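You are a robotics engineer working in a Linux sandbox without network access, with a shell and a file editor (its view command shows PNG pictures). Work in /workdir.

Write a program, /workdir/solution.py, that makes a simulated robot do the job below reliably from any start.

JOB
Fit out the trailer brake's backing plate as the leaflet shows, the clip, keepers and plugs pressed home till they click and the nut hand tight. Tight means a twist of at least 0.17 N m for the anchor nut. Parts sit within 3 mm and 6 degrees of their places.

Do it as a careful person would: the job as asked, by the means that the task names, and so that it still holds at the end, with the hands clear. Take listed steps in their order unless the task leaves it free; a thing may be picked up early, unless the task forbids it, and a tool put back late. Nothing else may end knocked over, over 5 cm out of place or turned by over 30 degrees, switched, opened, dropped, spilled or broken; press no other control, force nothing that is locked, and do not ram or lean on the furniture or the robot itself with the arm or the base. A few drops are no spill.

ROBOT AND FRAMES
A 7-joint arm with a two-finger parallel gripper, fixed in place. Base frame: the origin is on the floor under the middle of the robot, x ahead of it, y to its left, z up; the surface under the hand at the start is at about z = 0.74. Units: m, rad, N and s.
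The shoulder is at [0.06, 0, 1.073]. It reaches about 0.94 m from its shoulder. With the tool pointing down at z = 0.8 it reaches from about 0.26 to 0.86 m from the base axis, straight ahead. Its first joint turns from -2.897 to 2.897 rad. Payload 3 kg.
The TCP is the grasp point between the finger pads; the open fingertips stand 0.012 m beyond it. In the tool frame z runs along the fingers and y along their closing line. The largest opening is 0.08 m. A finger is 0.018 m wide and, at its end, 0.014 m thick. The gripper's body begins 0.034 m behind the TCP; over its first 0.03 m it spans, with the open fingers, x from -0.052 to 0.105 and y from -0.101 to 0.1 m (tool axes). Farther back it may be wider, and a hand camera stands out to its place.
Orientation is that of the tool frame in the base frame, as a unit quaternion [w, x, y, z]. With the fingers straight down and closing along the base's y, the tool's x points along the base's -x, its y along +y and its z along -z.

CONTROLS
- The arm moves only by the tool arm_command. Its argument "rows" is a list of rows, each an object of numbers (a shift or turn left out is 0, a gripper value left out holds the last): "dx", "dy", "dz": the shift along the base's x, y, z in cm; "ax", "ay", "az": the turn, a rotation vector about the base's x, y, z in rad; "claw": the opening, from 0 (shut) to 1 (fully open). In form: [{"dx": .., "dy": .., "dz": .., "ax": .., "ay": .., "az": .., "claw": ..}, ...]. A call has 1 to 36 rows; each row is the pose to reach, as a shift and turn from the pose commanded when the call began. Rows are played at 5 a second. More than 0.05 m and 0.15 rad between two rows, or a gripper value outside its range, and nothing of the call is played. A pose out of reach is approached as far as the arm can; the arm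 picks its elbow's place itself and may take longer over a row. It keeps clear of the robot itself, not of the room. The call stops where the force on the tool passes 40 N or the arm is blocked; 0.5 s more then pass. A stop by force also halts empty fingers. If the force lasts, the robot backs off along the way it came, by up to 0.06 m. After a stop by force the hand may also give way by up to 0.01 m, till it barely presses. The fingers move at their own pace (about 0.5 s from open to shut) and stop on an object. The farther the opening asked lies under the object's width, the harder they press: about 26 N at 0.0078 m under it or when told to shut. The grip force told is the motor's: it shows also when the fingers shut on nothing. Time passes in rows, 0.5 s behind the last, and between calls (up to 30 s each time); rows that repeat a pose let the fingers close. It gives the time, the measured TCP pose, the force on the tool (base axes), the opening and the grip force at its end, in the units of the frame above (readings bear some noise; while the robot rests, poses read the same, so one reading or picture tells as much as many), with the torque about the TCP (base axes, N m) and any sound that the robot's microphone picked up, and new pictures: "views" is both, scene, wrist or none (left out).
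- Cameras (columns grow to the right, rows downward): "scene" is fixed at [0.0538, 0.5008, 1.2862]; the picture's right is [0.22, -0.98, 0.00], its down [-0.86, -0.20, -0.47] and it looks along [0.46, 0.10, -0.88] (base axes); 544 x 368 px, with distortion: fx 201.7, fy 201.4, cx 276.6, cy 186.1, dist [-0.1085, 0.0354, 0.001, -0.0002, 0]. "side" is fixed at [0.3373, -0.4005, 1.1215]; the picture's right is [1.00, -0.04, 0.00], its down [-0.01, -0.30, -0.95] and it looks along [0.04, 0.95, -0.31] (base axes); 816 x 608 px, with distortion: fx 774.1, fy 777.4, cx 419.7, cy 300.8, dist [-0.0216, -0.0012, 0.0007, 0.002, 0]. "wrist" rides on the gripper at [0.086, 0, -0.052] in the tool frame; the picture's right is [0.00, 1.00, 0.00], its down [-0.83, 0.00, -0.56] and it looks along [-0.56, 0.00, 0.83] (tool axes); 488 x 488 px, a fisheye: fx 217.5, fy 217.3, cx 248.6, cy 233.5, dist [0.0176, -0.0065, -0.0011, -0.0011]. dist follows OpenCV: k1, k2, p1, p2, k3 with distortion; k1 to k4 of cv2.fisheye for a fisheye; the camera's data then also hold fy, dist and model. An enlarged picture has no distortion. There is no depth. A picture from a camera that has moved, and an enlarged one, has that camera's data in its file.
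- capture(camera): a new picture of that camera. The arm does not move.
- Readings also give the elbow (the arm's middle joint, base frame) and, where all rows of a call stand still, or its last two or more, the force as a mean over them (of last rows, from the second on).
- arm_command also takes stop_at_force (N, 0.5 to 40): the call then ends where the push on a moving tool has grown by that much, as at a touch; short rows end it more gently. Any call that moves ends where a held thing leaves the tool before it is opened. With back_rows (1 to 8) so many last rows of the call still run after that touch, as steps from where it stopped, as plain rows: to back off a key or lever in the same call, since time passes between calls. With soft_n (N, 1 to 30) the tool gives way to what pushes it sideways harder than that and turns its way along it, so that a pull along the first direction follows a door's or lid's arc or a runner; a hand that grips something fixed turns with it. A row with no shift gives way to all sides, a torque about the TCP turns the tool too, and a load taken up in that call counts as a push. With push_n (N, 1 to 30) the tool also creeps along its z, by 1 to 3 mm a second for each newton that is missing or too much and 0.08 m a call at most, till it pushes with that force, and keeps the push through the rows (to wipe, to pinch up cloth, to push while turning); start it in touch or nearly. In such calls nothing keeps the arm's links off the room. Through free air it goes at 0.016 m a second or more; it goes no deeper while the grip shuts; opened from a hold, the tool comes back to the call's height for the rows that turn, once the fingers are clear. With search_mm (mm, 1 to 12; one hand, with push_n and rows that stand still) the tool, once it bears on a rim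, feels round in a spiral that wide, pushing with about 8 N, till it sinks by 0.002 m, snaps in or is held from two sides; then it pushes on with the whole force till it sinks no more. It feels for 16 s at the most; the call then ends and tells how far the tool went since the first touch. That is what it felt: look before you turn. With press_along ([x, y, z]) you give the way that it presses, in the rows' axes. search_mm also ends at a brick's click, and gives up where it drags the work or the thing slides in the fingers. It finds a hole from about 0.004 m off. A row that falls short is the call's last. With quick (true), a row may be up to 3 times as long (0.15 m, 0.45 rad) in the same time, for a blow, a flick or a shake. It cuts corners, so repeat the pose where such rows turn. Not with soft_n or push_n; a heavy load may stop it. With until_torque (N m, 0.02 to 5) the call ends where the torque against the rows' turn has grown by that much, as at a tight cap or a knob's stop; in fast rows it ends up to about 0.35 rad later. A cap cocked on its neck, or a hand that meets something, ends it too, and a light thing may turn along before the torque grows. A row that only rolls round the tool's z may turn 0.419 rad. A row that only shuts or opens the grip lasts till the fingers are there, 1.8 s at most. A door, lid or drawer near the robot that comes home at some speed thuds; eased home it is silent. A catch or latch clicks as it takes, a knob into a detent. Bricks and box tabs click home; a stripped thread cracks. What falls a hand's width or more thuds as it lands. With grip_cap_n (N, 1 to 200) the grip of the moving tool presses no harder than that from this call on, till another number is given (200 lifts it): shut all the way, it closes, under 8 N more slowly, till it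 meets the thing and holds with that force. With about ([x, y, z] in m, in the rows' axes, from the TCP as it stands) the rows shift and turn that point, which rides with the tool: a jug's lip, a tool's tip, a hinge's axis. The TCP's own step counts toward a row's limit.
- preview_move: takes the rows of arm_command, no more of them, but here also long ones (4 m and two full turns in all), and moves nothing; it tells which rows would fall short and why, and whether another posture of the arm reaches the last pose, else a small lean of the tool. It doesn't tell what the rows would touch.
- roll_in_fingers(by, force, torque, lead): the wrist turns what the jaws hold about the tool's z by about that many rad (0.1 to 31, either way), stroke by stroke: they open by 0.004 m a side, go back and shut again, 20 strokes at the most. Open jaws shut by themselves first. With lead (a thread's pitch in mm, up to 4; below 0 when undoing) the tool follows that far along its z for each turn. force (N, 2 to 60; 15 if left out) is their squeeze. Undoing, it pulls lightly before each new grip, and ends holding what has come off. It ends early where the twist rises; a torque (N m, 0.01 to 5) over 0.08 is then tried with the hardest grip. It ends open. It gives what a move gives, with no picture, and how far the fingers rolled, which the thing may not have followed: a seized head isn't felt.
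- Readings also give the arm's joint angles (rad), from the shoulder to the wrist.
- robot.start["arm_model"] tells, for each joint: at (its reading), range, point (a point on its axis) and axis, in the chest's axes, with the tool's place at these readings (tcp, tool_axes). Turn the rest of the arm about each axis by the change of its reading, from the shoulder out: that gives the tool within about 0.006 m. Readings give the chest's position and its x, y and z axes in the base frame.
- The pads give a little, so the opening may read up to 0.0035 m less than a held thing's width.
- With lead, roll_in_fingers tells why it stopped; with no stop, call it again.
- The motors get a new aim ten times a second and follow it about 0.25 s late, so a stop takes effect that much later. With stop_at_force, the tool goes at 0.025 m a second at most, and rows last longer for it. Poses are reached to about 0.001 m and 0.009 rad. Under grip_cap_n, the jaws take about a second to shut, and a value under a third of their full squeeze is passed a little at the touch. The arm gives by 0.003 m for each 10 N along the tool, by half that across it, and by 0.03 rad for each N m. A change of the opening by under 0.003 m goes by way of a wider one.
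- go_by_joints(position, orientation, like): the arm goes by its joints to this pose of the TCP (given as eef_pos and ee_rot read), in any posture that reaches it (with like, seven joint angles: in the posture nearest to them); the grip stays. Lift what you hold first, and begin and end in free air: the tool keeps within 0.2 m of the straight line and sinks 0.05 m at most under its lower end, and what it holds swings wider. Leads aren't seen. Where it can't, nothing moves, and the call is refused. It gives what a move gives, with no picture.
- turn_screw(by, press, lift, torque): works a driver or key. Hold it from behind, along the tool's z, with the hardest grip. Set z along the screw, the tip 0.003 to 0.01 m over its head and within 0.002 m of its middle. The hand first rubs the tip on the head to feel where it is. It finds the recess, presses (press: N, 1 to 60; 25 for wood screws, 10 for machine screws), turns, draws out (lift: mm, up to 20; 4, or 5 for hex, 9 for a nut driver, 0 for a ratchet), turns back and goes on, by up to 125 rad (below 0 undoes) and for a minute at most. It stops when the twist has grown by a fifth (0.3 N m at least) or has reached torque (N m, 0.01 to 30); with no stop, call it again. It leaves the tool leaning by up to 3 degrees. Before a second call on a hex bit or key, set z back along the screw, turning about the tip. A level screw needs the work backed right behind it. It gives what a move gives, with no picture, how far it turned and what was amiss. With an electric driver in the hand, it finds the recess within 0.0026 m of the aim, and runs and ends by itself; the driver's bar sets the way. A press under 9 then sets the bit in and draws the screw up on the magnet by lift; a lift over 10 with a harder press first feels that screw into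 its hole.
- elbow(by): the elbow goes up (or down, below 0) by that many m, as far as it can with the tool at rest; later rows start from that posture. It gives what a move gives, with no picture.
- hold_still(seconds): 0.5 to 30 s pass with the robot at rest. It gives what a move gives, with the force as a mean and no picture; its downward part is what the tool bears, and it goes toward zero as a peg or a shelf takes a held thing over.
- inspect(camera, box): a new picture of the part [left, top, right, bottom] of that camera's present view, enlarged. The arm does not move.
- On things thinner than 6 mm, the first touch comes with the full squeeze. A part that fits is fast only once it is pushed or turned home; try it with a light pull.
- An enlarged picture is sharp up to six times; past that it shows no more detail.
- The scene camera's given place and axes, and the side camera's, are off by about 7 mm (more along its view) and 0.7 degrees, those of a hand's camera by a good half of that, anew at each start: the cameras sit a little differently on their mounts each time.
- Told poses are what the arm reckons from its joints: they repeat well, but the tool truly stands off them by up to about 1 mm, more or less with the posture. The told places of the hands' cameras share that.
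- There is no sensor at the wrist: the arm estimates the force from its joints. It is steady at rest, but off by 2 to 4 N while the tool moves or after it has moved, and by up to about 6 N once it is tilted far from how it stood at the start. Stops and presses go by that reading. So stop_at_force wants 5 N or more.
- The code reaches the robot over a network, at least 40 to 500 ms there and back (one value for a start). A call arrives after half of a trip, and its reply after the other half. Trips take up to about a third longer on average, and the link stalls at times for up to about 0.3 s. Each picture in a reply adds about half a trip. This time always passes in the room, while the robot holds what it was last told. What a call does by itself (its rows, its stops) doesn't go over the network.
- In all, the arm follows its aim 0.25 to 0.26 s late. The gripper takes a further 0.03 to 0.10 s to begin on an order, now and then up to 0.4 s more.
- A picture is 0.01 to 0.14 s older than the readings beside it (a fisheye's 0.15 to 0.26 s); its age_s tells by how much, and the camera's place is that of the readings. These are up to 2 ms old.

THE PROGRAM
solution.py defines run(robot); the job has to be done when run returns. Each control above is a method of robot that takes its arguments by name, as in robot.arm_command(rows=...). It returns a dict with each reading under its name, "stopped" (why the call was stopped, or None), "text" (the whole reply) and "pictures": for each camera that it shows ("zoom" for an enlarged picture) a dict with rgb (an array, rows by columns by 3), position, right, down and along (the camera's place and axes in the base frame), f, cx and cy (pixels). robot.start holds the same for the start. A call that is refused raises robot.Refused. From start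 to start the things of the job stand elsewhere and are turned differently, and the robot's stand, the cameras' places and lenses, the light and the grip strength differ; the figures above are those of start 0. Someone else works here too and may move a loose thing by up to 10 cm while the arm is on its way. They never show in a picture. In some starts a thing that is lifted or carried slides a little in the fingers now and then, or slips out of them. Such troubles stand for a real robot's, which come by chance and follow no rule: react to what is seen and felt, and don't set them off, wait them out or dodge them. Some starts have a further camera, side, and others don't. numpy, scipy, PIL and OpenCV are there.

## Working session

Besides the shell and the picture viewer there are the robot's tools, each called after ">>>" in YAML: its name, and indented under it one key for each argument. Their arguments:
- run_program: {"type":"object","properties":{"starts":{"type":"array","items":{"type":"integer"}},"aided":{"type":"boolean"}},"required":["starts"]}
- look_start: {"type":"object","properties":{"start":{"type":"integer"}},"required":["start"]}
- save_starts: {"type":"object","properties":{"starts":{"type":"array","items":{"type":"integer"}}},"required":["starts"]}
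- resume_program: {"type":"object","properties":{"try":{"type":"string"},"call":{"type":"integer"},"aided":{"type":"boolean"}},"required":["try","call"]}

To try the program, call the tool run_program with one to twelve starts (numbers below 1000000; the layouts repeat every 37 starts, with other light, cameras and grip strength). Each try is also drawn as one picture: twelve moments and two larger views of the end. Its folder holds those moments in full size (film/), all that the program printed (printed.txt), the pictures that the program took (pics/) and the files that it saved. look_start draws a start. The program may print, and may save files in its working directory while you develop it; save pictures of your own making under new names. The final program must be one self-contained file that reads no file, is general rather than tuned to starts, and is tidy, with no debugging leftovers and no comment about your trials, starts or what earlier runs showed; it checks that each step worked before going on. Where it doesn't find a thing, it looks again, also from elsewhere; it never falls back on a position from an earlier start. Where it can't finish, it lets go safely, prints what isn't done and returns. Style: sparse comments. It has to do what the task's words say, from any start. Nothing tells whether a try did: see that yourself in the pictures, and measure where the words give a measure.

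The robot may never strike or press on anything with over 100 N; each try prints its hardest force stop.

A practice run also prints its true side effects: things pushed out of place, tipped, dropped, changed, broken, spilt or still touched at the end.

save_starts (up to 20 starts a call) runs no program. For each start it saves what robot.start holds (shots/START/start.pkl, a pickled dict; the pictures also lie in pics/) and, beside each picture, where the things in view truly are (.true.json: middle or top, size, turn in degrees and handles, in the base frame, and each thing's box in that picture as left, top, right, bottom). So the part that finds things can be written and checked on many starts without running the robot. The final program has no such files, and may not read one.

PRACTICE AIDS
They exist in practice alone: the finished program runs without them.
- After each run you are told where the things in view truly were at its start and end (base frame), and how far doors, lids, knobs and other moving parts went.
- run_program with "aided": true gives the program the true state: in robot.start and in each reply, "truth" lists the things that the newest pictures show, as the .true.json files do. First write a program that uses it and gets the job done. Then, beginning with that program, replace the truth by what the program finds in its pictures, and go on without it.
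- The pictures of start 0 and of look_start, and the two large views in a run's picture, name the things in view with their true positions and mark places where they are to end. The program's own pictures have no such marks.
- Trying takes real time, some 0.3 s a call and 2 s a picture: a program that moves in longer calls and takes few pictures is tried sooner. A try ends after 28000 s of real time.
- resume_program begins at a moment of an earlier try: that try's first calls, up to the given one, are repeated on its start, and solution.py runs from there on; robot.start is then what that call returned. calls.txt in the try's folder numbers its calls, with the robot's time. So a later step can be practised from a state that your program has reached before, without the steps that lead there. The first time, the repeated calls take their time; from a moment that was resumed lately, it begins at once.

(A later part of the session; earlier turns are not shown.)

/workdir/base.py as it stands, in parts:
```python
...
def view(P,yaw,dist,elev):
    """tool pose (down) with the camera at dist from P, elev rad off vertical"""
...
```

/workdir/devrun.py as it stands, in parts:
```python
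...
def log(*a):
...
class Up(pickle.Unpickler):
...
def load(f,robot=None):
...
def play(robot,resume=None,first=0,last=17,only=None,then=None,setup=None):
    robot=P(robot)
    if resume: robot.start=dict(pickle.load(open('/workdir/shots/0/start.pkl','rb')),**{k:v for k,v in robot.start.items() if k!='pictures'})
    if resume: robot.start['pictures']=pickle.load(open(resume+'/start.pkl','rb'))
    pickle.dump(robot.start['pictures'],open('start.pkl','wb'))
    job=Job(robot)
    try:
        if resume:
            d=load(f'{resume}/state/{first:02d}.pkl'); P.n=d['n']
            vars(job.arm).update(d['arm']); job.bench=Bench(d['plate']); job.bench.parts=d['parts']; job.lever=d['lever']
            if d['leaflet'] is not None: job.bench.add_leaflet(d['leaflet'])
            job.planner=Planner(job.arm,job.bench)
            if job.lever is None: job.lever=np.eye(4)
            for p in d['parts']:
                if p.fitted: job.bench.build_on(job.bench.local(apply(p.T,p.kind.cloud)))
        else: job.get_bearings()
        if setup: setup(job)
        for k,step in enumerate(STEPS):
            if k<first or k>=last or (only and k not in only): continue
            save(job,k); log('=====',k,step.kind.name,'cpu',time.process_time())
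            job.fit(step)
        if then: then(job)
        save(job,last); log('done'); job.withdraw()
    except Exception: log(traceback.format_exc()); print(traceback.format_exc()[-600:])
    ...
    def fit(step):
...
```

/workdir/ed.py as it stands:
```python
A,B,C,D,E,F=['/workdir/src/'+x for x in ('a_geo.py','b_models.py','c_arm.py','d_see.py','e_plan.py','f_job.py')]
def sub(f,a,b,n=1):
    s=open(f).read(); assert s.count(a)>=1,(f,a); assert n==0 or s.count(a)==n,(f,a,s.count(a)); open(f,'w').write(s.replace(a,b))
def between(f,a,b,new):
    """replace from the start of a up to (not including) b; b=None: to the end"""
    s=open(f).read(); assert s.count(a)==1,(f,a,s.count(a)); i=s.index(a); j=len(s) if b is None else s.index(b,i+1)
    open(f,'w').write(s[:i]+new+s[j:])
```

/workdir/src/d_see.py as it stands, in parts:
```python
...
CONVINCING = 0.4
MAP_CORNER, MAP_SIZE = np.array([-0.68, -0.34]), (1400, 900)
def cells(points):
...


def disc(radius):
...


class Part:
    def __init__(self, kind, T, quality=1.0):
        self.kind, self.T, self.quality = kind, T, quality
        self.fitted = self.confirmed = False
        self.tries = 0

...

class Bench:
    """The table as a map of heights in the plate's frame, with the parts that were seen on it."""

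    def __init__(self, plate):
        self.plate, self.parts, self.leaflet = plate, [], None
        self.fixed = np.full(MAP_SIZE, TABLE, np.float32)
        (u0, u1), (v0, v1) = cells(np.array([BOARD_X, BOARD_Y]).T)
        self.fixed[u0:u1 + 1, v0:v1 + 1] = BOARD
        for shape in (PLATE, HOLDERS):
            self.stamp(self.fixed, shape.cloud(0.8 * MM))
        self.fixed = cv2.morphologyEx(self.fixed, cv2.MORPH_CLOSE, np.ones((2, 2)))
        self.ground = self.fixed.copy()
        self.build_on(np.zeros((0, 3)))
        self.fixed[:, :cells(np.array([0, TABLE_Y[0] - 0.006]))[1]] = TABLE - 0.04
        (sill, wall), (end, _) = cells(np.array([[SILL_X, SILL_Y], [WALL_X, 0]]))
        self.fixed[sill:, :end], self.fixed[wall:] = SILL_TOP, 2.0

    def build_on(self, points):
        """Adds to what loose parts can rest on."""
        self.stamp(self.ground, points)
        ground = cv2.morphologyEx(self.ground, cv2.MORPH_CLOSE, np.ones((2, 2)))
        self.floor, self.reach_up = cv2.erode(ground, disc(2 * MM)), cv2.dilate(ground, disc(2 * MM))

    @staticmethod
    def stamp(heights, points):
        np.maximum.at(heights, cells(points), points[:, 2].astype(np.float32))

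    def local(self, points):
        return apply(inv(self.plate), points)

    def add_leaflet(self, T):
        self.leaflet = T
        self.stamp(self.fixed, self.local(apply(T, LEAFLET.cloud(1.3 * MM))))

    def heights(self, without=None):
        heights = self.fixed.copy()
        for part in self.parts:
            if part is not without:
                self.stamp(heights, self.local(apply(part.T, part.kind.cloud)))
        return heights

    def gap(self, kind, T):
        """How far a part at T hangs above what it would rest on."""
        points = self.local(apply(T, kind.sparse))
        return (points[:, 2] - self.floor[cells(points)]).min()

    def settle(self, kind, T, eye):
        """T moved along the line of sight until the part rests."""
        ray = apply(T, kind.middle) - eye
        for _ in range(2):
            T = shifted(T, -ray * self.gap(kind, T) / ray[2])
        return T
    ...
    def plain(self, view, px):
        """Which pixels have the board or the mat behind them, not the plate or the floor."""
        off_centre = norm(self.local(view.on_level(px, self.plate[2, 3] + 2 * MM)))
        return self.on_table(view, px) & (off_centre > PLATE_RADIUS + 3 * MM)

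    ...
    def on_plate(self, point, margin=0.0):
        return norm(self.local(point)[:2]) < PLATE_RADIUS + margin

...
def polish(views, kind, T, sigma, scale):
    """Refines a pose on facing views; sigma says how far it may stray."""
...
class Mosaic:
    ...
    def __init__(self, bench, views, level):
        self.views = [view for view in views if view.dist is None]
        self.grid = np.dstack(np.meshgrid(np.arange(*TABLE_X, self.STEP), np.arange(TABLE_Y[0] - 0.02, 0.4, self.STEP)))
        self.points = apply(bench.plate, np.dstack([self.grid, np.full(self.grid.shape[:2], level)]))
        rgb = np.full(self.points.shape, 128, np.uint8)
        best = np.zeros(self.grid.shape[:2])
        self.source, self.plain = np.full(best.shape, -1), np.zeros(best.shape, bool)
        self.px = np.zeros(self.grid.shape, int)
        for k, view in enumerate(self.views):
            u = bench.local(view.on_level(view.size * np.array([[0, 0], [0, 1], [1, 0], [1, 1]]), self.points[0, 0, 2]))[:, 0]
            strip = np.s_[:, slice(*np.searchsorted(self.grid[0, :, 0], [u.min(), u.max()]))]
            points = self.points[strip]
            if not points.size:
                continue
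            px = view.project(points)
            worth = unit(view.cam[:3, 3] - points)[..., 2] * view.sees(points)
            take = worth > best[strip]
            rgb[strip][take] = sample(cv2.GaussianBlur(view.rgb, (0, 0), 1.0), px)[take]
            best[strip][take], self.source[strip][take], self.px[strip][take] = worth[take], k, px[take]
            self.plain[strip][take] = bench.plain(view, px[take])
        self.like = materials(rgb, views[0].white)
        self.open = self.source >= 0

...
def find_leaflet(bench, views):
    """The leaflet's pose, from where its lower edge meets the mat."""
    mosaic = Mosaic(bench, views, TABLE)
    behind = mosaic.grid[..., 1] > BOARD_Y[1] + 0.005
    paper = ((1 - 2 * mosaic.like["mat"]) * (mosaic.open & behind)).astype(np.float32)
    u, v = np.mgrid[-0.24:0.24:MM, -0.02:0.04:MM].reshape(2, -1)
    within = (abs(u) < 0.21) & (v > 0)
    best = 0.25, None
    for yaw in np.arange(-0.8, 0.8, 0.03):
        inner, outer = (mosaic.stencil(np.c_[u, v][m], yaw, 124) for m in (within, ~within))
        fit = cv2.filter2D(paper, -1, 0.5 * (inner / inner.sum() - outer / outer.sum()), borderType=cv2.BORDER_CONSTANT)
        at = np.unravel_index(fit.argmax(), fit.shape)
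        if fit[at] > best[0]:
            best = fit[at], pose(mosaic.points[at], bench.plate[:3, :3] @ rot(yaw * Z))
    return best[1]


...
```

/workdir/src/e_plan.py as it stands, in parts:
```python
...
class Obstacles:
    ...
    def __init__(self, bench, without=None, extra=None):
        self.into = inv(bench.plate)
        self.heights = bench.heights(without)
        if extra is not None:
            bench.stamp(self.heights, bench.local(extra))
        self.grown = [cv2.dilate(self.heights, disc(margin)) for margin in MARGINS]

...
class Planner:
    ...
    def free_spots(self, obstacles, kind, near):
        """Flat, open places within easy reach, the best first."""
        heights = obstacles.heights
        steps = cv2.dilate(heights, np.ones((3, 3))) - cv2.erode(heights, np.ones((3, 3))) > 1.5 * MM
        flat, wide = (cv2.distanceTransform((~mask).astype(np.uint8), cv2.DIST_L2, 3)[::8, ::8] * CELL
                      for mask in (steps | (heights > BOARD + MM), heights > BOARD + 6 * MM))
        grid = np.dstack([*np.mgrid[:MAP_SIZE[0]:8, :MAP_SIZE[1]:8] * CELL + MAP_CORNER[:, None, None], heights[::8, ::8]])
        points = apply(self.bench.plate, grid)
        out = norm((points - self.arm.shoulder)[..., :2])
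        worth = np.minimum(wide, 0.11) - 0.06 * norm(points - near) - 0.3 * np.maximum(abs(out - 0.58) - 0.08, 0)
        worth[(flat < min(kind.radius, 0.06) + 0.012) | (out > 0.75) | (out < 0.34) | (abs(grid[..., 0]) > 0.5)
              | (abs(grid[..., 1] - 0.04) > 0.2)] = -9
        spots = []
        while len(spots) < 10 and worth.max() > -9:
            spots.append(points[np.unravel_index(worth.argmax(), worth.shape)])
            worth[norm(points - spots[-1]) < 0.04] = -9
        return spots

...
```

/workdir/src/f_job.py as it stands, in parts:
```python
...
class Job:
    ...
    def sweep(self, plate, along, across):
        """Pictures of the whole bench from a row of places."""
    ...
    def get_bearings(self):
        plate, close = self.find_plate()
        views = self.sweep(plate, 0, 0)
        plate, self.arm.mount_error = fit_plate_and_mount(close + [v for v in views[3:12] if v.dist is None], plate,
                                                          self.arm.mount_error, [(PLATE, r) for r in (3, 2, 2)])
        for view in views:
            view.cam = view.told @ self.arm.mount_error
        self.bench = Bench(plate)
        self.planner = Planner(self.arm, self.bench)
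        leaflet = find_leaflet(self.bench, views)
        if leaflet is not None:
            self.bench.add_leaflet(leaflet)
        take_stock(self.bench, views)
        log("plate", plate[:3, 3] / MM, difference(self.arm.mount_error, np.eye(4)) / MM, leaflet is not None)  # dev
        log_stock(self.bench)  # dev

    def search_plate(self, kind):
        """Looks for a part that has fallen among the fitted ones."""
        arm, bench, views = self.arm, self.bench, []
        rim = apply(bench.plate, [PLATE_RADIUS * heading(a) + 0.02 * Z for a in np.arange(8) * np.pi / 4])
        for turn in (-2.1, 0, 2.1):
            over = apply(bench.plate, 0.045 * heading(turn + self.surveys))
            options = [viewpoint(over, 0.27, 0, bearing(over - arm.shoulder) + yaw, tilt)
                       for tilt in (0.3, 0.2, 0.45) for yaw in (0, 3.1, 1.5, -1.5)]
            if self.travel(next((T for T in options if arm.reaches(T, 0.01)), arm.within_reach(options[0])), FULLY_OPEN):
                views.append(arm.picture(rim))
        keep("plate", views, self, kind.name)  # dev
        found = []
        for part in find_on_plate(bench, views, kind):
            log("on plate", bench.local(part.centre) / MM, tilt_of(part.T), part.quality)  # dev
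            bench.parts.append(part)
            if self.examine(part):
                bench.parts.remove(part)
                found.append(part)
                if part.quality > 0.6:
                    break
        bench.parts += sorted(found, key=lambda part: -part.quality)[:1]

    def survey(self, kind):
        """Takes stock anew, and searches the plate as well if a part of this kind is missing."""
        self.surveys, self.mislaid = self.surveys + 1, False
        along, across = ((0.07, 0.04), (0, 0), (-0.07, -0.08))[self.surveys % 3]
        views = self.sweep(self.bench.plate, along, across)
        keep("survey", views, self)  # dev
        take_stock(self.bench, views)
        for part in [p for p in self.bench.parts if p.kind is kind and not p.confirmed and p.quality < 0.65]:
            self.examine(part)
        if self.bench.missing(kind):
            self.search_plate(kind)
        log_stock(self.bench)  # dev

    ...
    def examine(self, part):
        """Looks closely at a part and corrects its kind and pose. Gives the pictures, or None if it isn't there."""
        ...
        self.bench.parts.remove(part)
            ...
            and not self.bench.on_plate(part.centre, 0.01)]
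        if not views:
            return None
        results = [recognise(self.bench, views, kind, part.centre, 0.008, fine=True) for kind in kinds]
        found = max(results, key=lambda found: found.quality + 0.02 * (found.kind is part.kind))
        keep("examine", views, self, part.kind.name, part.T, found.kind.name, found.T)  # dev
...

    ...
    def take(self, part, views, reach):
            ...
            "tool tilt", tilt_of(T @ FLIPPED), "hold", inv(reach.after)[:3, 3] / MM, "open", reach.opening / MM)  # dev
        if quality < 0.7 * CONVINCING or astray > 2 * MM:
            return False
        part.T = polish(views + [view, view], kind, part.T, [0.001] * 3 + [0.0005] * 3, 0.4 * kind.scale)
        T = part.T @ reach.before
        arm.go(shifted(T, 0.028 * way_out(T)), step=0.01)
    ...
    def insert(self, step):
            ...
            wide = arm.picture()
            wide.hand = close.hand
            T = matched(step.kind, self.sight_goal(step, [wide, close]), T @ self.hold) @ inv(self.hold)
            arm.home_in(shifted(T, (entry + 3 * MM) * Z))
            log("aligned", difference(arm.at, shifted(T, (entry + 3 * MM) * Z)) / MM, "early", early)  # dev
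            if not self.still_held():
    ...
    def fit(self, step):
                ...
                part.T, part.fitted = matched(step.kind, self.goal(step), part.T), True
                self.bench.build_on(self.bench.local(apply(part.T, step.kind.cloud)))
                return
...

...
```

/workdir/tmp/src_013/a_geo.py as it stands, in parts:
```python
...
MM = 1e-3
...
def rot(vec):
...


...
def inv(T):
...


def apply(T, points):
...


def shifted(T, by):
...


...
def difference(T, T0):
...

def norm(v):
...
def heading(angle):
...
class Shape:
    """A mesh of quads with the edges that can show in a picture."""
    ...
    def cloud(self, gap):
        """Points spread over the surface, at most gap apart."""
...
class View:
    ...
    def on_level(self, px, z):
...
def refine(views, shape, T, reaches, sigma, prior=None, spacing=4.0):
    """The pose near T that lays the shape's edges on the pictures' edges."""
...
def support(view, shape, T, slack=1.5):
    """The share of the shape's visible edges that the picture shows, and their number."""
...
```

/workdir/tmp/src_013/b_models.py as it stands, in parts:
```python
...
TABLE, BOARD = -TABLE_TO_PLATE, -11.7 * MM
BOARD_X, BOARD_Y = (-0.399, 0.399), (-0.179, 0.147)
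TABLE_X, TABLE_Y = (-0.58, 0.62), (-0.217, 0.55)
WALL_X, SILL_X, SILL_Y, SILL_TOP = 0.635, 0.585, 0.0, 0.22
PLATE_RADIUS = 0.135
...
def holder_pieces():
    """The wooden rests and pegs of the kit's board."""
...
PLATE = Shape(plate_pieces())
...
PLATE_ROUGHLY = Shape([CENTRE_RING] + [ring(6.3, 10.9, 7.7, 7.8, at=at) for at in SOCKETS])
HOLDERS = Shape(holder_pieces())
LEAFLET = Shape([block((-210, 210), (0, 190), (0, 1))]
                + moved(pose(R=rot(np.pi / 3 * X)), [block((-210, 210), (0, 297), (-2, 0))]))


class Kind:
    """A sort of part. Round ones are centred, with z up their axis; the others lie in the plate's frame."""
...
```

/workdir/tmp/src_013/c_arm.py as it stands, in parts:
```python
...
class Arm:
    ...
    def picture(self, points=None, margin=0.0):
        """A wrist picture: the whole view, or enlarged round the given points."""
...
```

```bash
cd /workdir && cat > e1.py <<'E'
from ed import *
between(D,'class Bench:','    @staticmethod\n    def stamp','''class Bench:
    """The table as a map of heights in the frame where the plate first lay, with the parts that were seen on it."""

    def __init__(self, plate):
        self.frame = self.plate = plate
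        self.parts, self.leaflet = [], None
        self.chart()

    def chart(self):
        """Maps what stands fast, and what loose parts can rest on."""
        fixed = np.full(MAP_SIZE, TABLE, np.float32)
        (u0, u1), (v0, v1) = cells(np.array([BOARD_X, BOARD_Y]).T)
        fixed[u0:u1 + 1, v0:v1 + 1] = BOARD
        self.stamp(fixed, np.vstack([HOLDER_POINTS, self.local(apply(self.plate, PLATE_POINTS))]))
        self.fixed = fixed = cv2.morphologyEx(fixed, cv2.MORPH_CLOSE, np.ones((2, 2)))
        ground = fixed.copy()
        for part in self.parts:
            if part.fitted:
                self.stamp(ground, self.local(apply(part.T, part.kind.cloud)))
        ground = cv2.morphologyEx(ground, cv2.MORPH_CLOSE, np.ones((2, 2)))
        self.floor, self.reach_up = cv2.erode(ground, disc(2 * MM)), cv2.dilate(ground, disc(2 * MM))
        fixed[:, :cells(np.array([0, TABLE_Y[0] - 0.006]))[1]] = TABLE - 0.04
        (sill, wall), (end, _) = cells(np.array([[SILL_X, SILL_Y], [WALL_X, 0]]))
        fixed[sill:, :end], fixed[wall:] = SILL_TOP, 2.0
        if self.leaflet is not None:
            self.stamp(fixed, self.local(apply(self.leaflet, LEAFLET_POINTS)))

    def follow_plate(self, view):
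        """Moves the plate and what is fitted to it, if a wide picture shows that it has been pushed. True if so."""
        sigma, shown = [0.02, 0.02, 0.0005, 0.0005, 0.0005, 0.2], support(view, PLATE, self.plate, 2)[0]
        shifts = [0 * X] + [0.01 * heading(a) for a in np.arange(6) * np.pi / 3] * (shown < 0.55)
        fits = [refine([view], PLATE, shifted(self.plate, shift), (12, 8, 5, 3, 2), sigma, spacing=6) for shift in shifts]
        share, plate = max(((support(view, PLATE, T, 2)[0], T) for T in fits), key=lambda fit: fit[0])
        if share < max(0.6, shown + 0.05) or norm(difference(plate, self.plate) * [1, 1, 0, 0, 0, 0.1]) < 1.8 * MM:
            return False
        log("plate moved", difference(plate, self.plate) / MM, shown, share)  # dev
        for part in self.parts:
            if part.fitted:
                part.T = plate @ inv(self.plate) @ part.T
        self.plate = plate
        self.chart()
        return True

''')
between(D,'    def add_leaflet','    def heights','')
sub(D,'return apply(inv(self.plate), points)','return apply(inv(self.frame), points)')
sub(D,'off_centre = norm(self.local(view.on_level(px, self.plate[2, 3] + 2 * MM)))','off_centre = norm(view.on_level(px, self.plate[2, 3] + 2 * MM) - self.plate[:3, 3])')
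sub(D,'norm(self.local(point)[:2]) < PLATE_RADIUS + margin','norm(point[:2] - self.plate[:2, 3]) < PLATE_RADIUS + margin')
sub(D,'self.points = apply(bench.plate, np.dstack','self.points = apply(bench.frame, np.dstack')
sub(D,'bench.plate[:3, :3] @ rot(yaw * Z))','bench.frame[:3, :3] @ rot(yaw * Z))')
sub(E,'self.into = inv(bench.plate)','self.into = inv(bench.frame)')
sub(E,'points = apply(self.bench.plate, grid)','points = apply(self.bench.frame, grid)')
sub(B,'''HOLDERS = Shape(holder_pieces())
''','')
sub(B,'''(-2, 0))]))
''','''(-2, 0))]))
PLATE_POINTS, LEAFLET_POINTS = PLATE.cloud(0.8 * MM), LEAFLET.cloud(1.3 * MM)
HOLDER_POINTS = Shape(holder_pieces()).cloud(0.8 * MM)
''')
sub(F,'''        leaflet = find_leaflet(self.bench, views)
        if leaflet is not None:
            self.bench.add_leaflet(leaflet)
''','''        self.bench.leaflet = find_leaflet(self.bench, views)
        self.bench.chart()
''')
sub(F,'/ MM, leaflet is not None)','/ MM, self.bench.leaflet is not None)')
sub(F,'self.sweep(self.bench.plate, along, across)','self.sweep(self.bench.frame, along, across)')
sub(F,'self.bench.build_on(self.bench.local(apply(part.T, step.kind.cloud)))','self.bench.chart()')
sub(F,'''            wide.hand = close.hand
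''','''            wide.hand = close.hand
            if self.plate_moved(wide):
                continue
''')
sub(F,'''    def search_plate(self, kind):''','''    def plate_moved(self, wide):
        wide.blockers = [(p.kind.shape, p.T) for p in self.bench.parts if p.fitted or p is self.held]
        return self.bench.follow_plate(wide)

    def search_plate(self, kind):''')
sub(F,'''                views.append(arm.picture(rim))
''','''                if not views:
                    self.plate_moved(arm.picture())
                views.append(arm.picture(rim))
''')
sub(F,'''        if quality < 0.7 * CONVINCING or astray > 2 * MM:
            return False
        part.T = polish(views + [view, view], kind, part.T, [0.001] * 3 + [0.0005] * 3, 0.4 * kind.scale)
''','''        if quality > 0.7 * CONVINCING and astray < 2 * MM:
            part.T = polish(views + [view, view], kind, part.T, [0.001] * 3 + [0.0005] * 3, 0.4 * kind.scale)
        elif not part.doubted:
            part.doubted = True  # Moved, or only hidden from here: the next close look tells.
            return False
        part.doubted = False
''')
sub(D,'self.fitted = self.confirmed = False','self.fitted = self.confirmed = self.doubted = False')
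sub('/workdir/devrun.py',"""            if d['leaflet'] is not None: job.bench.add_leaflet(d['leaflet'])
""","""            job.bench.leaflet=d['leaflet']; job.bench.chart()
""")
sub('/workdir/devrun.py',"""            for p in d['parts']:
                if p.fitted: job.bench.build_on(job.bench.local(apply(p.T,p.kind.cloud)))
""","")
E
cp -r src tmp/src_016 && PYTHONPATH=. python3 e1.py && grep -n "build_on\|add_leaflet" *.py | cut -c1-160
cat >> devrun.py <<'E'
def bench_of(d):
    b=Bench(d['plate']); b.parts=d['parts']; b.leaflet=d['leaflet']; b.chart()
    for p in b.parts: p.doubted=False
    return b
E
cat > t20.py <<'E'
import sys,glob
from devrun import *
sol.log=lambda *a: print('   ',*map(fmt,a))
n=0
for f in sorted(glob.glob(f'/workdir/runs/{sys.argv[1]}/keep/*_sight.pkl'))[::int(sys.argv[2])]:
    d=load(f); v=d['views'][0]; t=time.time(); b=bench_of(d); t1=time.time()-t; t=time.time(); n+=1
    if b.follow_plate(v): print(f[14:-10],'%.2fs %.2fs'%(t1,time.time()-t))
print(n)
E
export OMP_NUM_THREADS=1; python3 t20.py 016_start16 4; python3 t20.py '014_start*' 1;  python3 t20.py '016_start[12][0-57-9]' 1 | head -30
```

```text
e1.py:46:between(D,'    def add_leaflet','    def heights','')
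e1.py:63:            self.bench.add_leaflet(leaflet)
e1.py:69:sub(F,'self.bench.build_on(self.bench.local(apply(part.T, step.kind.cloud)))','self.bench.chart()')
e1.py:96:sub('/workdir/devrun.py',"""            if d['leaflet'] is not None: job.bench.add_leaflet(d['leaflet'])
e1.py:100:                if p.fitted: job.bench.build_on(job.bench.local(apply(p.T,p.kind.cloud)))
final.py:841:        self.build_on(np.zeros((0, 3)))
final.py:846:    def build_on(self, points):
final.py:859:    def add_leaflet(self, T):
final.py:1712:            self.bench.add_leaflet(leaflet)
final.py:2049:                self.bench.build_on(self.bench.local(apply(part.T, step.kind.cloud)))
t10.py:6:d=data(s); bench=Bench(d['P']); L,ps=pickle.load(open(f'tmp/stock{s}.pkl','rb')); bench.add_leaflet(L); bench.parts=[Part(KINDS[n],T) for n,T in ps]
t17.py:8:        if p.fitted: b.build_on(b.local(apply(p.T,p.kind.cloud)))
t19.py:11:    d=load(f); a=d['a']; b=Bench(d['plate']); b.parts=d['parts']; b.add_leaflet(d['leaflet'])
t19.py:16:        if q.fitted: b.build_on(b.local(apply(q.T,q.kind.cloud)))
t7.py:6:    L=find_leaflet(bench,views); bench.add_leaflet(L); t1=time.time()-t
t9.py:13:        bench.add_leaflet(find_leaflet(bench,views)); take_stock(bench,views); pickle.dump((bench.leaflet,[(p.kind.name,p.T) for p in bench.parts]),ope
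t9.py:14:    L,ps=pickle.load(open(f,'rb')); bench.add_leaflet(L); bench.parts=[Part(KINDS[n],T) for n,T in ps]
    plate moved [-5.5 5.7 -0.1 0.0 0.0 -11.5] 0.34 0.75
016_start16/keep/0232 0.07s 0.77s
    plate moved [-5.2 5.0 -0.2 -0.0 0.0 -13.6] 0.50 0.76
016_start16/keep/0371 0.04s 0.62s
    plate moved [-5.5 5.7 -0.1 0.0 -0.0 -12.2] 0.36 0.76
016_start16/keep/0534 0.04s 0.76s
    plate moved [-5.2 5.8 -0.3 0.0 0.0 -14.2] 0.44 0.71
016_start16/keep/0755 0.04s 0.57s
    plate moved [-4.5 5.1 -0.0 0.0 0.0 -11.0] 0.43 0.72
016_start16/keep/0824 0.05s 0.53s
    plate moved [-5.2 5.2 -0.3 0.0 -0.0 -12.3] 0.36 0.75
016_start16/keep/1302 0.05s 0.59s
    plate moved [-5.1 5.6 -0.3 0.0 -0.0 -12.9] 0.35 0.74
016_start16/keep/1359 0.05s 0.58s
    plate moved [-5.0 5.3 0.0 0.0 0.0 -13.0] 0.50 0.69
016_start16/keep/1419 0.05s 0.48s
    plate moved [-5.4 5.2 0.1 -0.0 -0.0 -12.3] 0.49 0.70
016_start16/keep/1479 0.05s 0.48s
    plate moved [-4.9 5.1 0.0 -0.0 -0.0 -10.1] 0.50 0.71
016_start16/keep/1539 0.05s 0.51s
    plate moved [-4.9 5.1 0.1 -0.0 -0.0 -12.7] 0.50 0.69
016_start16/keep/1598 0.05s 0.50s
    plate moved [-5.0 5.4 -0.0 -0.0 -0.0 -9.8] 0.49 0.69
016_start16/keep/1658 0.05s 0.47s
    plate moved [-4.8 5.5 -0.0 -0.0 0.0 -11.3] 0.52 0.69
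016_start16/keep/1718 0.05s 0.46s
    plate moved [-5.0 5.2 0.1 -0.0 -0.0 -10.0] 0.50 0.71
016_start16/keep/1777 0.05s 0.48s
    plate moved [-4.7 5.4 0.1 -0.0 -0.0 -11.3] 0.52 0.71
016_start16/keep/1837 0.04s 0.46s
    plate moved [-4.8 5.3 0.0 -0.0 -0.0 -11.8] 0.52 0.70
016_start16/keep/1897 0.05s 0.47s
    plate moved [-1.6 2.7 0.0 0.0 0.0 -6.4] 0.59 0.74
016_start16/keep/1991 0.05s 0.10s
    plate moved [-1.5 2.7 0.0 0.0 -0.0 -7.4] 0.59 0.74
016_start16/keep/2089 0.05s 0.11s
    plate moved [-5.0 6.3 -0.2 0.0 -0.0 -13.3] 0.34 0.74
016_start16/keep/2907 0.04s 0.61s
    plate moved [-5.0 6.0 -0.2 0.0 -0.0 -12.6] 0.54 0.69
016_start16/keep/3302 0.05s 0.51s
22
193
88
```

```bash
cd /workdir && for s in 17 18 20 21 22; do echo == $s; grep -n "DROP\|STUCK\|MISSED" runs/016_start$s/log.txt | cut -c1-110 | awk '!/MISSED/ || c++<3'; done
```

```text
== 17
18:  66   108 DROP green spring [-50.0 -90.2 88.8]
49: 154   265 DROP clip [-52.9 -82.2 88.4]
110: 316   566 DROP plug [131.6 -45.3 95.9]
139: 393   676 DROP seat [84.5 76.2 88.1]
211: 577   979 DROP keeper [-30.4 -77.1 88.6]
235: 674  1172 TRUTH keeper [-26.6 -76.2 10.6] 144 48.00 MISSED
278: 812  1443 TRUTH keeper [-25.2 -76.2 5.6] 180 50.00 MISSED
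289: 859  1535 TRUTH keeper [-25.2 -76.2 5.6] 180 50.00 MISSED
302: 913  1644 STUCK no keeper was found
308: 924  1662 DROP washer [63.9 16.9 87.1]
== 18
8:  45    74 DROP lever [-104.7 -2.6 89.1]
37: 121   202 DROP magnet [-97.3 -78.9 89.6]
86: 243   406 DROP plug [99.6 -83.3 95.2]
174: 526   857 DROP adjuster [54.4 -111.4 109.2]
186: 572   935 TRUTH adjuster [158.2 -154.3 -746.8] 63 29.00 MISSED
196: 616  1006 TRUTH adjuster [158.2 -154.3 -746.8] 63 29.00 MISSED
206: 660  1078 TRUTH adjuster [158.2 -154.3 -746.8] 63 29.00 MISSED
217: 703  1147 STUCK no adjuster was found
233: 734  1198 DROP seat [120.5 20.6 88.3]
262: 810  1309 DROP red spring [119.3 7.3 87.3]
303: 923  1502 DROP keeper [-69.8 42.3 89.2]
332:1023  1676 DROP washer [92.3 -21.1 87.2]
483:1645  2625 STUCK the washer could not be fitted
== 20
8:  46    70 DROP lever [-104.9 -0.5 88.5]
39: 132   219 DROP magnet [-67.8 -93.8 88.7]
108: 312   559 DROP plug [-101.0 -33.2 96.6]
146: 412   719 DROP adjuster [86.1 -75.4 108.6]
158: 459   792 TRUTH adjuster [309.2 -491.1 -746.6] 141 80.00 MISSED
168: 501   856 TRUTH adjuster [309.2 -491.1 -746.6] 141 80.00 MISSED
178: 544   929 TRUTH adjuster [309.2 -491.1 -746.6] 141 80.00 MISSED
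189: 586   996 STUCK no adjuster was found
205: 618  1045 DROP seat [120.5 20.6 88.1]
268: 772  1288 DROP washer [117.7 -59.3 87.0]
== 21
18:  66   105 DROP green spring [-75.5 -114.9 88.9]
68: 211   350 DROP clip [-35.0 -102.2 89.0]
138: 392   686 DROP plug [52.3 86.4 95.6]
253: 853  1457 STUCK the plug could not be fitted
272: 909  1533 DROP seat [-15.4 34.5 87.4]
310:1010  1697 DROP red spring [2.9 -90.8 88.5]
352:1116  1869 DROP keeper [-11.6 -48.5 89.1]
419:1304  2349 STUCK the keeper could not be fitted
425:1315  2367 DROP washer [91.5 -20.7 87.1]
== 22
8:  46    74 DROP lever [-104.6 -1.4 88.4]
39: 132   230 DROP magnet [-66.1 -91.0 90.5]
114: 319   590 DROP plug [-33.5 -2.5 95.5]
160: 443   819 DROP adjuster [86.4 -104.5 108.9]
172: 489   898 TRUTH adjuster [-42.3 -331.4 -746.3] 16 55.00 MISSED
182: 532   970 TRUTH adjuster [-42.3 -331.4 -746.3] 16 55.00 MISSED
192: 576  1043 TRUTH adjuster [-42.3 -331.4 -746.3] 16 55.00 MISSED
203: 620  1114 STUCK no adjuster was found
219: 651  1167 DROP seat [120.8 21.6 88.0]
259: 750  1340 DROP red spring [110.8 78.0 87.1]
293: 840  1479 DROP keeper [45.7 115.7 89.8]
317: 911  1595 DROP washer [49.4 35.9 87.1]
380:1107  1896 STUCK the washer could not be fitted
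```

```bash
cd /workdir && sed -i 's/(shown < 0.55)/(shown < 0.64)/' src/d_see.py && sed -n 332,483p runs/016_start18/log.txt | grep -v "stock\|on plate" | cut -c1-170 | head -48; echo; sed -n 317,380p runs/016_start22/log.txt | grep -v "stock\|on plate" | cut -c1-170 | head -30
```

```text
1023  1676 DROP washer [92.3 -21.1 87.2]
1025  1681 travel failed left the tool
1026  1682 lost washer [63.7 16.6 87.7]
1057  1727 examine washer [('washer', (0.43))] moved [0.4 -0.9 -2.6] tilt 0.00 gap 1.44
1061  1734 examine washer [('washer', (0.05))] moved [-3.8 -7.8 3.3] tilt 52.80 gap -2.06
1065  1741 examine washer [('washer', (0.17))] moved [-9.6 -3.4 11.6] tilt 47.70 gap -2.16
1070  1749 examine washer [('washer', (0.15))] moved [6.5 -2.5 -5.4] tilt 0.00 gap 0.94
1070  1749 TRUTH washer [86.7 -32.0 24.2] 0 -13.00 seen
1075  1757 examine washer [('washer', (0.42))] moved [-0.0 0.1 -0.1] tilt 0.00 gap 1.38
1075  1757 no take False
1098  1781 TRUTH washer [86.7 -32.0 24.2] 0 -13.00 seen
1102  1789 examine washer [('washer', (0.49))] moved [-0.3 -0.0 -0.3] tilt 0.00 gap 1.12
1102  1789 no take False
1102  1789 nudge (True, array([-19.99999998,  -0.00002474,  -0.0009581 ]), 0.0)
1108  1802 nudge down [0.7 -0.4 1.6 -1.6 -7.5 2.7] stopped in row 10: the force on the tool changed by as much as was asked; the commanded pose now lies on the row's line
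1109  1804 nudge along [-16.0 15.9 1.5 -1.6 -7.5 2.7] None
1114  1812 examine washer [('washer', (0.08))] moved [5.3 -9.1 10.5] tilt 28.70 gap 0.62
1145  1858 examine washer [('washer', (0.55))] moved [-0.4 0.3 0.5] tilt 0.00 gap 1.13
1149  1866 examine washer [('washer', (0.03))] moved [-4.3 -6.9 3.4] tilt 53.00 gap -2.47
1153  1872 examine washer [('washer', (0.07))] moved [-1.4 -9.7 12.2] tilt 50.00 gap 1.23
1157  1879 examine washer [('washer', (0.16))] moved [-8.7 -0.6 -0.9] tilt 55.20 gap -0.14
1157  1879 TRUTH washer [79.0 -31.3 24.2] 0 -13.00 seen
1161  1886 examine washer [('washer', (0.47))] moved [0.2 0.0 0.3] tilt 1.20 gap 1.41
1161  1886 no take False
1181  1904 TRUTH washer [79.0 -31.3 24.2] 0 -13.00 seen
1185  1912 examine washer [('washer', (0.46))] moved [-0.0 -0.1 -0.2] tilt 0.00 gap 1.22
1185  1912 no take False
1185  1912 nudge (True, array([-9.23880008,  3.82682285,  0.00012799]), 0.0)
1190  1928 nudge down [0.7 0.5 1.5 -1.3 -4.4 4.0] stopped in row 10: the force on the tool changed by as much as was asked; the commanded pose now lies on the row's line,
1191  1929 nudge along [-5.0 12.3 1.3 -1.3 -4.4 4.0] None
1196  1937 examine washer [('washer', (0.32))] moved [2.6 -8.5 4.6] tilt 8.90 gap 1.30
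1198  1940 pregrasp 0.37 shift [0.7 0.3 -0.8] astray 0.98 tool tilt 6.80 hold [0.0 -0.0 10.6] open 51.90
1201  1946 gripped [0.3 0.2 0.6 -1.5 3.3 -3.4] 0.00 43.90 [0.1 -0.6 3.2]
1202  1948 take failed [0.3 0.2 0.6 -1.5 3.3 -3.4] None
1203  1950 no take True
1207  1956 examine washer [('washer', (0.13))] moved [4.9 6.6 -2.3] tilt 0.00 gap -0.02
1237  2001 examine washer [('washer', (0.24))] moved [-3.6 -2.6 2.0] tilt 49.90 gap -1.04
1242  2009 examine washer [('washer', (-0.01))] moved [-8.1 2.2 5.9] tilt 50.10 gap 0.09
1246  2015 examine washer [('washer', (0.14))] moved [0.6 0.0 -2.9] tilt 50.50 gap -2.68
1250  2022 examine washer [('washer', (0.08))] moved [4.3 10.5 -9.0] tilt 27.90 gap -20.22
1250  2022 TRUTH washer [62.7 1.9 15.2] 39 13.00 MISSED
1254  2029 examine washer [('washer', (0.26))] moved [-1.3 -4.2 0.8] tilt 49.60 gap -1.29
1285  2076 examine washer [('washer', (0.43))] moved [-0.3 0.3 1.7] tilt 39.40 gap 1.13
1289  2084 examine washer [('washer', (-0.0))] moved [4.6 -0.9 -9.1] tilt 19.70 gap -0.26
1293  2091 examine washer [('washer', (0.07))] moved [-5.7 2.8 6.4] tilt 49.80 gap 1.44
1297  2098 examine washer [('washer', (0.17))] moved [2.0 3.0 0.3] tilt 38.70 gap -12.43
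1297  2098 TRUTH washer [62.7 1.9 15.2] 39 13.00 seen
1301  2104 examine washer [('washer', (0.27))] moved [-1.9 -4.2 0.1] tilt 50.60 gap -1.20

 911  1595 DROP washer [49.4 35.9 87.1]
 913  1600 travel failed left the tool
 914  1602 lost washer [20.8 73.5 87.1]
 944  1644 examine washer [('washer', (0.46))] moved [0.4 0.3 -0.6] tilt 33.00 gap -0.32
 949  1652 examine washer [('washer', (0.11))] moved [-1.2 1.1 -0.0] tilt 52.90 gap -0.79
 953  1659 examine washer [('washer', (0.12))] moved [0.6 -13.4 18.0] tilt 52.40 gap 1.52
 958  1667 examine washer [('washer', (0.17))] moved [1.6 -4.8 0.8] tilt 47.00 gap 2.48
 958  1667 TRUTH washer [61.6 7.0 13.9] 147 -107.00 seen
 962  1675 examine washer [('washer', (0.42))] moved [0.0 0.5 0.5] tilt 33.20 gap 0.11
 962  1675 no take False
 983  1696 TRUTH washer [61.6 7.0 13.9] 147 -107.00 seen
 988  1708 examine washer [('washer', (0.45))] moved [-0.6 -0.4 0.6] tilt 33.00 gap 0.75
 988  1708 no take False
 988  1708 nudge (True, array([-9.23726406, -3.83052883, -0.00124242]), 0.0)
 993  1717 nudge down [0.2 0.4 0.3 1.4 -5.2 -1.2] None
 994  1718 nudge along [-10.4 5.6 0.8 3.1 -11.3 -1.2] None
 999  1726 examine washer [('washer', (0.43))] moved [6.5 -1.8 0.0] tilt 33.50 gap 1.10
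 999  1726 no take False
 999  1726 nudge (True, array([-9.23726406, -3.83052883, -0.00124242]), 0.0)
1004  1735 nudge down [-0.8 -0.3 0.4 1.2 -4.9 0.4] None
1005  1736 nudge along [-12.4 5.0 -0.9 -1.2 3.7 -1.6] None
1010  1744 examine washer [('washer', (0.07))] moved [15.5 -9.8 20.7] tilt 50.30 gap -0.41
1040  1788 examine washer [('washer', (0.44))] moved [0.1 -0.1 0.3] tilt 32.00 gap -0.06
1044  1795 examine washer [('washer', (0.13))] moved [2.8 -1.1 -0.8] tilt 51.50 gap -1.30
1048  1801 examine washer [('washer', (0.08))] moved [-15.7 -13.2 24.3] tilt 50.70 gap -10.58
1053  1809 examine washer [('washer', (0.16))] moved [-3.5 0.1 -1.4] tilt 51.40 gap -0.25
1053  1809 TRUTH washer [63.7 7.7 13.9] 148 -149.00 seen
1057  1816 examine washer [('washer', (0.44))] moved [0.3 0.5 0.1] tilt 32.00 gap 0.08
1057  1816 no take False
1079  1838 TRUTH washer [63.7 7.7 13.9] 148 -149.00 seen
```

```bash
cd /workdir && sed -n 138,253p runs/016_start21/log.txt | grep -v "stock\|on plate" | cut -c1-170 | head -30; echo; sed -n 352,419p runs/016_start21/log.txt | grep -v "stock\|on plate" | cut -c1-190 | head -30; cat t19.py
```

```text
 392   686 DROP plug [52.3 86.4 95.6]
 394   689 travel failed left the tool
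 395   691 lost plug [54.8 48.9 95.6]
 425   743 examine plug [('plug', (0.53))] moved [-0.1 0.5 0.6] tilt 90.00 gap 0.58
 429   750 examine plug [('plug', (0.2))] moved [-3.7 -5.4 -3.4] tilt 90.00 gap 0.93
 433   756 examine plug [('plug', (0.13))] moved [6.1 3.1 -4.5] tilt 90.00 gap 4.89
 437   763 examine plug [('plug', (0.12))] moved [-0.5 -9.1 2.0] tilt 139.40 gap 0.09
 437   763 TRUTH plug [36.5 66.8 11.0] 90 66.00 seen
 441   771 examine plug [('plug', (0.55))] moved [0.1 0.0 -0.4] tilt 90.00 gap 0.14
 441   771 no take False
 461   789 TRUTH plug [36.5 66.8 11.0] 90 66.00 seen
 465   799 examine plug [('plug', (0.51))] moved [0.1 0.1 0.4] tilt 90.00 gap 0.54
 465   799 no take False
 465   799 nudge (np.False_, array([-27.71492031, -11.48404061,  -0.0018013 ]), 17.2)
 471   812 nudge down [-0.4 -0.2 -0.3 3.3 5.8 -2.7] None
 472   815 nudge along [-31.1 12.0 -0.5 3.3 5.8 -2.7] None
 477   823 examine plug [('plug', (-0.01))] moved [-3.8 6.5 4.2] tilt 90.00 gap 0.43
 507   876 examine plug [('plug', (0.54))] moved [-0.4 0.4 0.3] tilt 90.00 gap 0.23
 511   882 examine plug [('plug', (0.12))] moved [8.5 -7.8 1.0] tilt 90.00 gap 0.07
 515   889 examine plug [('plug', (0.13))] moved [-3.6 -4.2 6.8] tilt 90.00 gap 6.59
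 519   895 examine plug [('plug', (0.14))] moved [-3.9 -6.8 9.1] tilt 90.00 gap -3.57
 519   895 TRUTH plug [36.5 66.8 11.0] 90 66.00 seen
 523   903 examine plug [('plug', (0.51))] moved [0.1 -0.1 0.2] tilt 90.00 gap 0.47
 523   903 no take False
 543   921 TRUTH plug [36.5 66.8 11.0] 90 66.00 seen
 547   932 examine plug [('plug', (0.52))] moved [0.1 -0.0 -0.3] tilt 90.00 gap 0.21
 547   932 no take False
 547   932 nudge (np.False_, array([-21.21049555, -21.2159103 ,  -0.00532508]), 17.2)
 551   944 nudge down [0.5 0.0 -0.3 -1.6 2.4 0.5] None
 552   947 nudge along [-32.4 0.2 0.1 0.1 3.8 -0.6] None

1116  1869 DROP keeper [-11.6 -48.5 89.1]
1118  1873 travel failed left the tool
1119  1875 lost keeper [-81.7 -8.9 89.2]
1150  1934 examine keeper [('keeper', (0.73))] moved [0.3 0.1 1.4] tilt 177.00 gap -19.89
1150  1934 TRUTH keeper [378.7 103.6 -7.0] 0 -149.00 seen
1150  1934 TRUTH keeper [53.5 -57.6 5.0] 180 -52.00 seen
1155  1944 examine keeper [('keeper', (0.73))] moved [0.0 0.0 -0.6] tilt 180.00 gap -20.77
1157  1952 pregrasp 0.00 shift [0.0 0.0 0.0] astray 0.00 tool tilt 35.00 hold [6.2 -0.0 9.3] open 29.90
1157  1952 no take True
1162  1967 examine keeper [('keeper', (0.73))] moved [-0.1 0.0 -0.0] tilt 180.00 gap -20.79
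1165  1976 pregrasp 0.00 shift [0.0 0.0 0.0] astray 0.00 tool tilt 35.00 hold [6.2 0.0 9.3] open 29.90
1165  1976 no take True
1170  1991 examine keeper [('keeper', (0.7))] moved [0.1 0.1 0.6] tilt 177.70 gap -20.04
1174  2002 pregrasp 0.37 shift [0.1 -0.4 -0.5] astray 0.63 tool tilt 38.40 hold [3.3 0.0 10.9] open 29.90
1176  2005 take failed [0.1 0.3 20.0 -0.7 -2.8 1.3] stopped in row 5: the force on the tool changed by as much as was asked; the commanded pose now lies on the row's line, as far along as th
1177  2007 no take True
1182  2019 examine keeper [('keeper', (0.71))] moved [-0.3 0.0 0.1] tilt 180.00 gap -20.61
1185  2028 pregrasp 0.00 shift [0.0 0.0 0.0] astray 0.00 tool tilt 35.00 hold [6.2 -0.0 9.3] open 29.90
1185  2028 no take True
1189  2036 examine keeper [('keeper', (0.75))] moved [-0.2 0.5 -0.4] tilt 0.00 gap -0.37
1191  2038 pregrasp 0.80 shift [0.3 0.7 -1.0] astray 0.16 tool tilt 0.00 hold [0.0 -0.0 8.6] open 29.90
1194  2043 gripped [0.0 0.7 -0.4 0.5 -0.1 -0.6] 20.80 21.90 [1.5 0.1 -0.9]
1196  2046 in hand 0.71 [-0.0 0.4 -0.2 0.0 2.1 0.0] 20.80
1198  2050 in hand 0.77 [0.0 0.1 0.1 0.2 -10.0 -0.0] 20.80
1199  2050 sight [-0.2 0.5 0.0 0.1 -0.2 1.1]
1201  2053 aligned [0.2 0.1 -0.3 -2.2 2.5 0.9] early 0
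1202  2056 inserted [-0.7 0.2 -0.4 6.0 3.1 0.9] None [0.0 -1.1 1.9]
1204  2059 ===== 14 keeper cpu 378.97
1209  2071 examine keeper [('keeper', (0.73))] moved [-0.1 0.0 -0.2] tilt 180.00 gap -20.76
1211  2079 pregrasp 0.00 shift [0.0 0.0 0.0] astray 0.00 tool tilt 35.00 hold [6.2 0.0 9.3] open 29.90
import sys,glob
from devrun import *
class R:
    def __init__(s): s.start=pickle.load(open('shots/0/start.pkl','rb'))
for run in sys.argv[1:]:
  run=glob.glob('/workdir/runs/'+run)[0]; seen=set(); L=open(run+'/log.txt').read().splitlines()
  for l in L:
    if 'no take False' not in l: continue
    n=int(l.split()[0]); f=f'{run}/keep/{n:04d}_examine.pkl'
    if not os.path.exists(f): continue
    d=load(f); a=d['a']; b=Bench(d['plate']); b.parts=d['parts']; b.add_leaflet(d['leaflet'])
    p=Part(KINDS[a[2]],a[3]); key=(a[2],tuple(np.round(b.local(p.centre)[:2]/0.02)))
    if key in seen: continue
    seen.add(key)
    for q in b.parts:
        if q.fitted: b.build_on(b.local(apply(q.T,q.kind.cloud)))
    b.parts.append(p); arm=Arm(R()); arm.shoulder=load(run+'/state/00.pkl')['arm']['shoulder']; pl=Planner(arm,b)
    t=time.time(); plan=pl.shoving(p)
    print(run[14:],n,a[2],fmt(b.local(p.centre)/MM),tilt_of(p.T),plan and (plan[1],fmt(b.plate[:3,:3].T@plan[2]/MM),tilt_of(plan[0]@FLIPPED),fmt(b.local(plan[0][:3,3])/MM)),'%.0fs'%(time.time()-t))
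    if plan:
        p.T=at_rest(p.kind,shifted(p.T,plan[2])); p.T=shifted(p.T,-b.gap(p.kind,p.T)*Z); print('    then',fmt(b.local(p.centre)/MM),b.bears(p.kind,p.T),pl.indirect(p) is not None)
```

```bash
cd /workdir && for r in runs/01[2-5]_start* runs/016_start2; do awk -v r=${r#runs/} '/gripped/{g=$2} /lost/{printf "%s t+%d %s\n", r, $2-g, substr($0,12,60); w=1} w&&/examine/&&c++<0{print}' $r/log.txt; done; grep -h "on plate" runs/01[2-4]_start*/log.txt | head -20
```

```text
012_start0 t+8 lost clip [-285.9 -150.6 118.1]
012_start0 t+5 lost brown shoe [-374.4 13.4 86.5]
012_start0 t+8 lost grey shoe [126.3 26.4 111.6]
013_start1 t+8 lost lever [-73.5 -11.2 88.9]
013_start13 t+9 lost grey shoe [-53.4 -20.3 109.6]
013_start4 t+11 lost plug [56.2 9.2 94.8]
013_start4 t+10 lost adjuster [0.3 -104.3 109.3]
013_start4 t+10 lost seat [40.6 57.3 87.3]
013_start4 t+9 lost red spring [-60.6 -92.7 88.5]
013_start4 t+10 lost keeper [98.3 0.4 89.6]
013_start4 t+9 lost washer [63.6 17.3 87.0]
013_start8 t+8 lost lever [-57.4 -16.2 89.0]
013_start8 t+8 lost clip [-18.4 -64.2 89.5]
013_start8 t+13 lost brown shoe [-123.8 26.5 109.6]
013_start8 t+12 lost grey shoe [124.7 -17.4 112.1]
013_start8 t+7 lost seat [18.9 48.4 88.5]
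013_start8 t+9 lost red spring [2.2 -2.9 87.8]
013_start8 t+9 lost keeper [35.8 -66.2 92.2]
013_start8 t+9 lost washer [7.0 92.3 87.8]
014_start10 t+8 lost keeper [-355.6 -73.5 95.0]
014_start11 t+11 lost plug [-311.6 -94.3 117.9]
014_start12 t+8 lost adjuster [154.2 -131.8 109.5]
014_start2 t+4 lost adjuster [474.2 4.3 69.0]
014_start2 t+3 lost adjuster [479.3 4.1 69.5]
014_start5 t+6 lost green spring [-287.5 -30.2 89.8]
014_start5 t+4 lost keeper [-33.7 -166.0 64.3]
014_start5 t+7 lost nut [-118.1 101.0 88.3]
014_start9 t+7 lost red spring [-96.7 0.7 88.6]
016_start2 t+3 lost grey shoe [343.3 44.8 86.2]
016_start2 t+7 lost red spring [98.0 0.6 87.9]
016_start2 t+8 lost red spring [-117.1 -25.0 87.2]
 136   246 on plate [7.9 207.1 -0.8] 0.30 0.40
 140   284 on plate [76.2 127.0 45.7] 0.40 0.34
 144   293 on plate [49.4 115.0 48.5] 0.70 0.32
 148   304 on plate [-32.2 115.0 39.7] 0.50 0.29
 180   364 on plate [-213.7 -3.7 8.2] 0.20 0.35
 184   401 on plate [50.9 149.9 46.9] 0.50 0.35
 188   412 on plate [75.0 90.1 19.9] 0.30 0.30
 192   420 on plate [-40.1 -28.1 41.3] 0.20 0.29
 253   563 on plate [2.2 207.5 -0.8] 0.50 0.38
 257   601 on plate [54.8 117.8 40.8] 0.10 0.31
 261   609 on plate [140.2 -138.7 11.1] 0.40 0.31
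 265   622 on plate [32.4 142.2 43.2] 1.10 0.30
 297   675 on plate [-41.8 -206.7 1.7] 0.30 0.34
 301   711 on plate [70.9 174.7 42.0] 0.50 0.33
 305   722 on plate [76.9 -180.1 15.4] 0.20 0.30
 309   732 on plate [-43.2 -20.1 41.4] 1.00 0.30
 200   343 on plate [59.2 -14.3 14.7] 27.10 0.45
 204   373 on plate [77.4 -5.5 15.4] 90.00 0.21
 208   381 on plate [81.4 161.2 -5.9] 90.00 0.21
 213   389 on plate [53.7 37.9 15.7] 0.00 0.21
```

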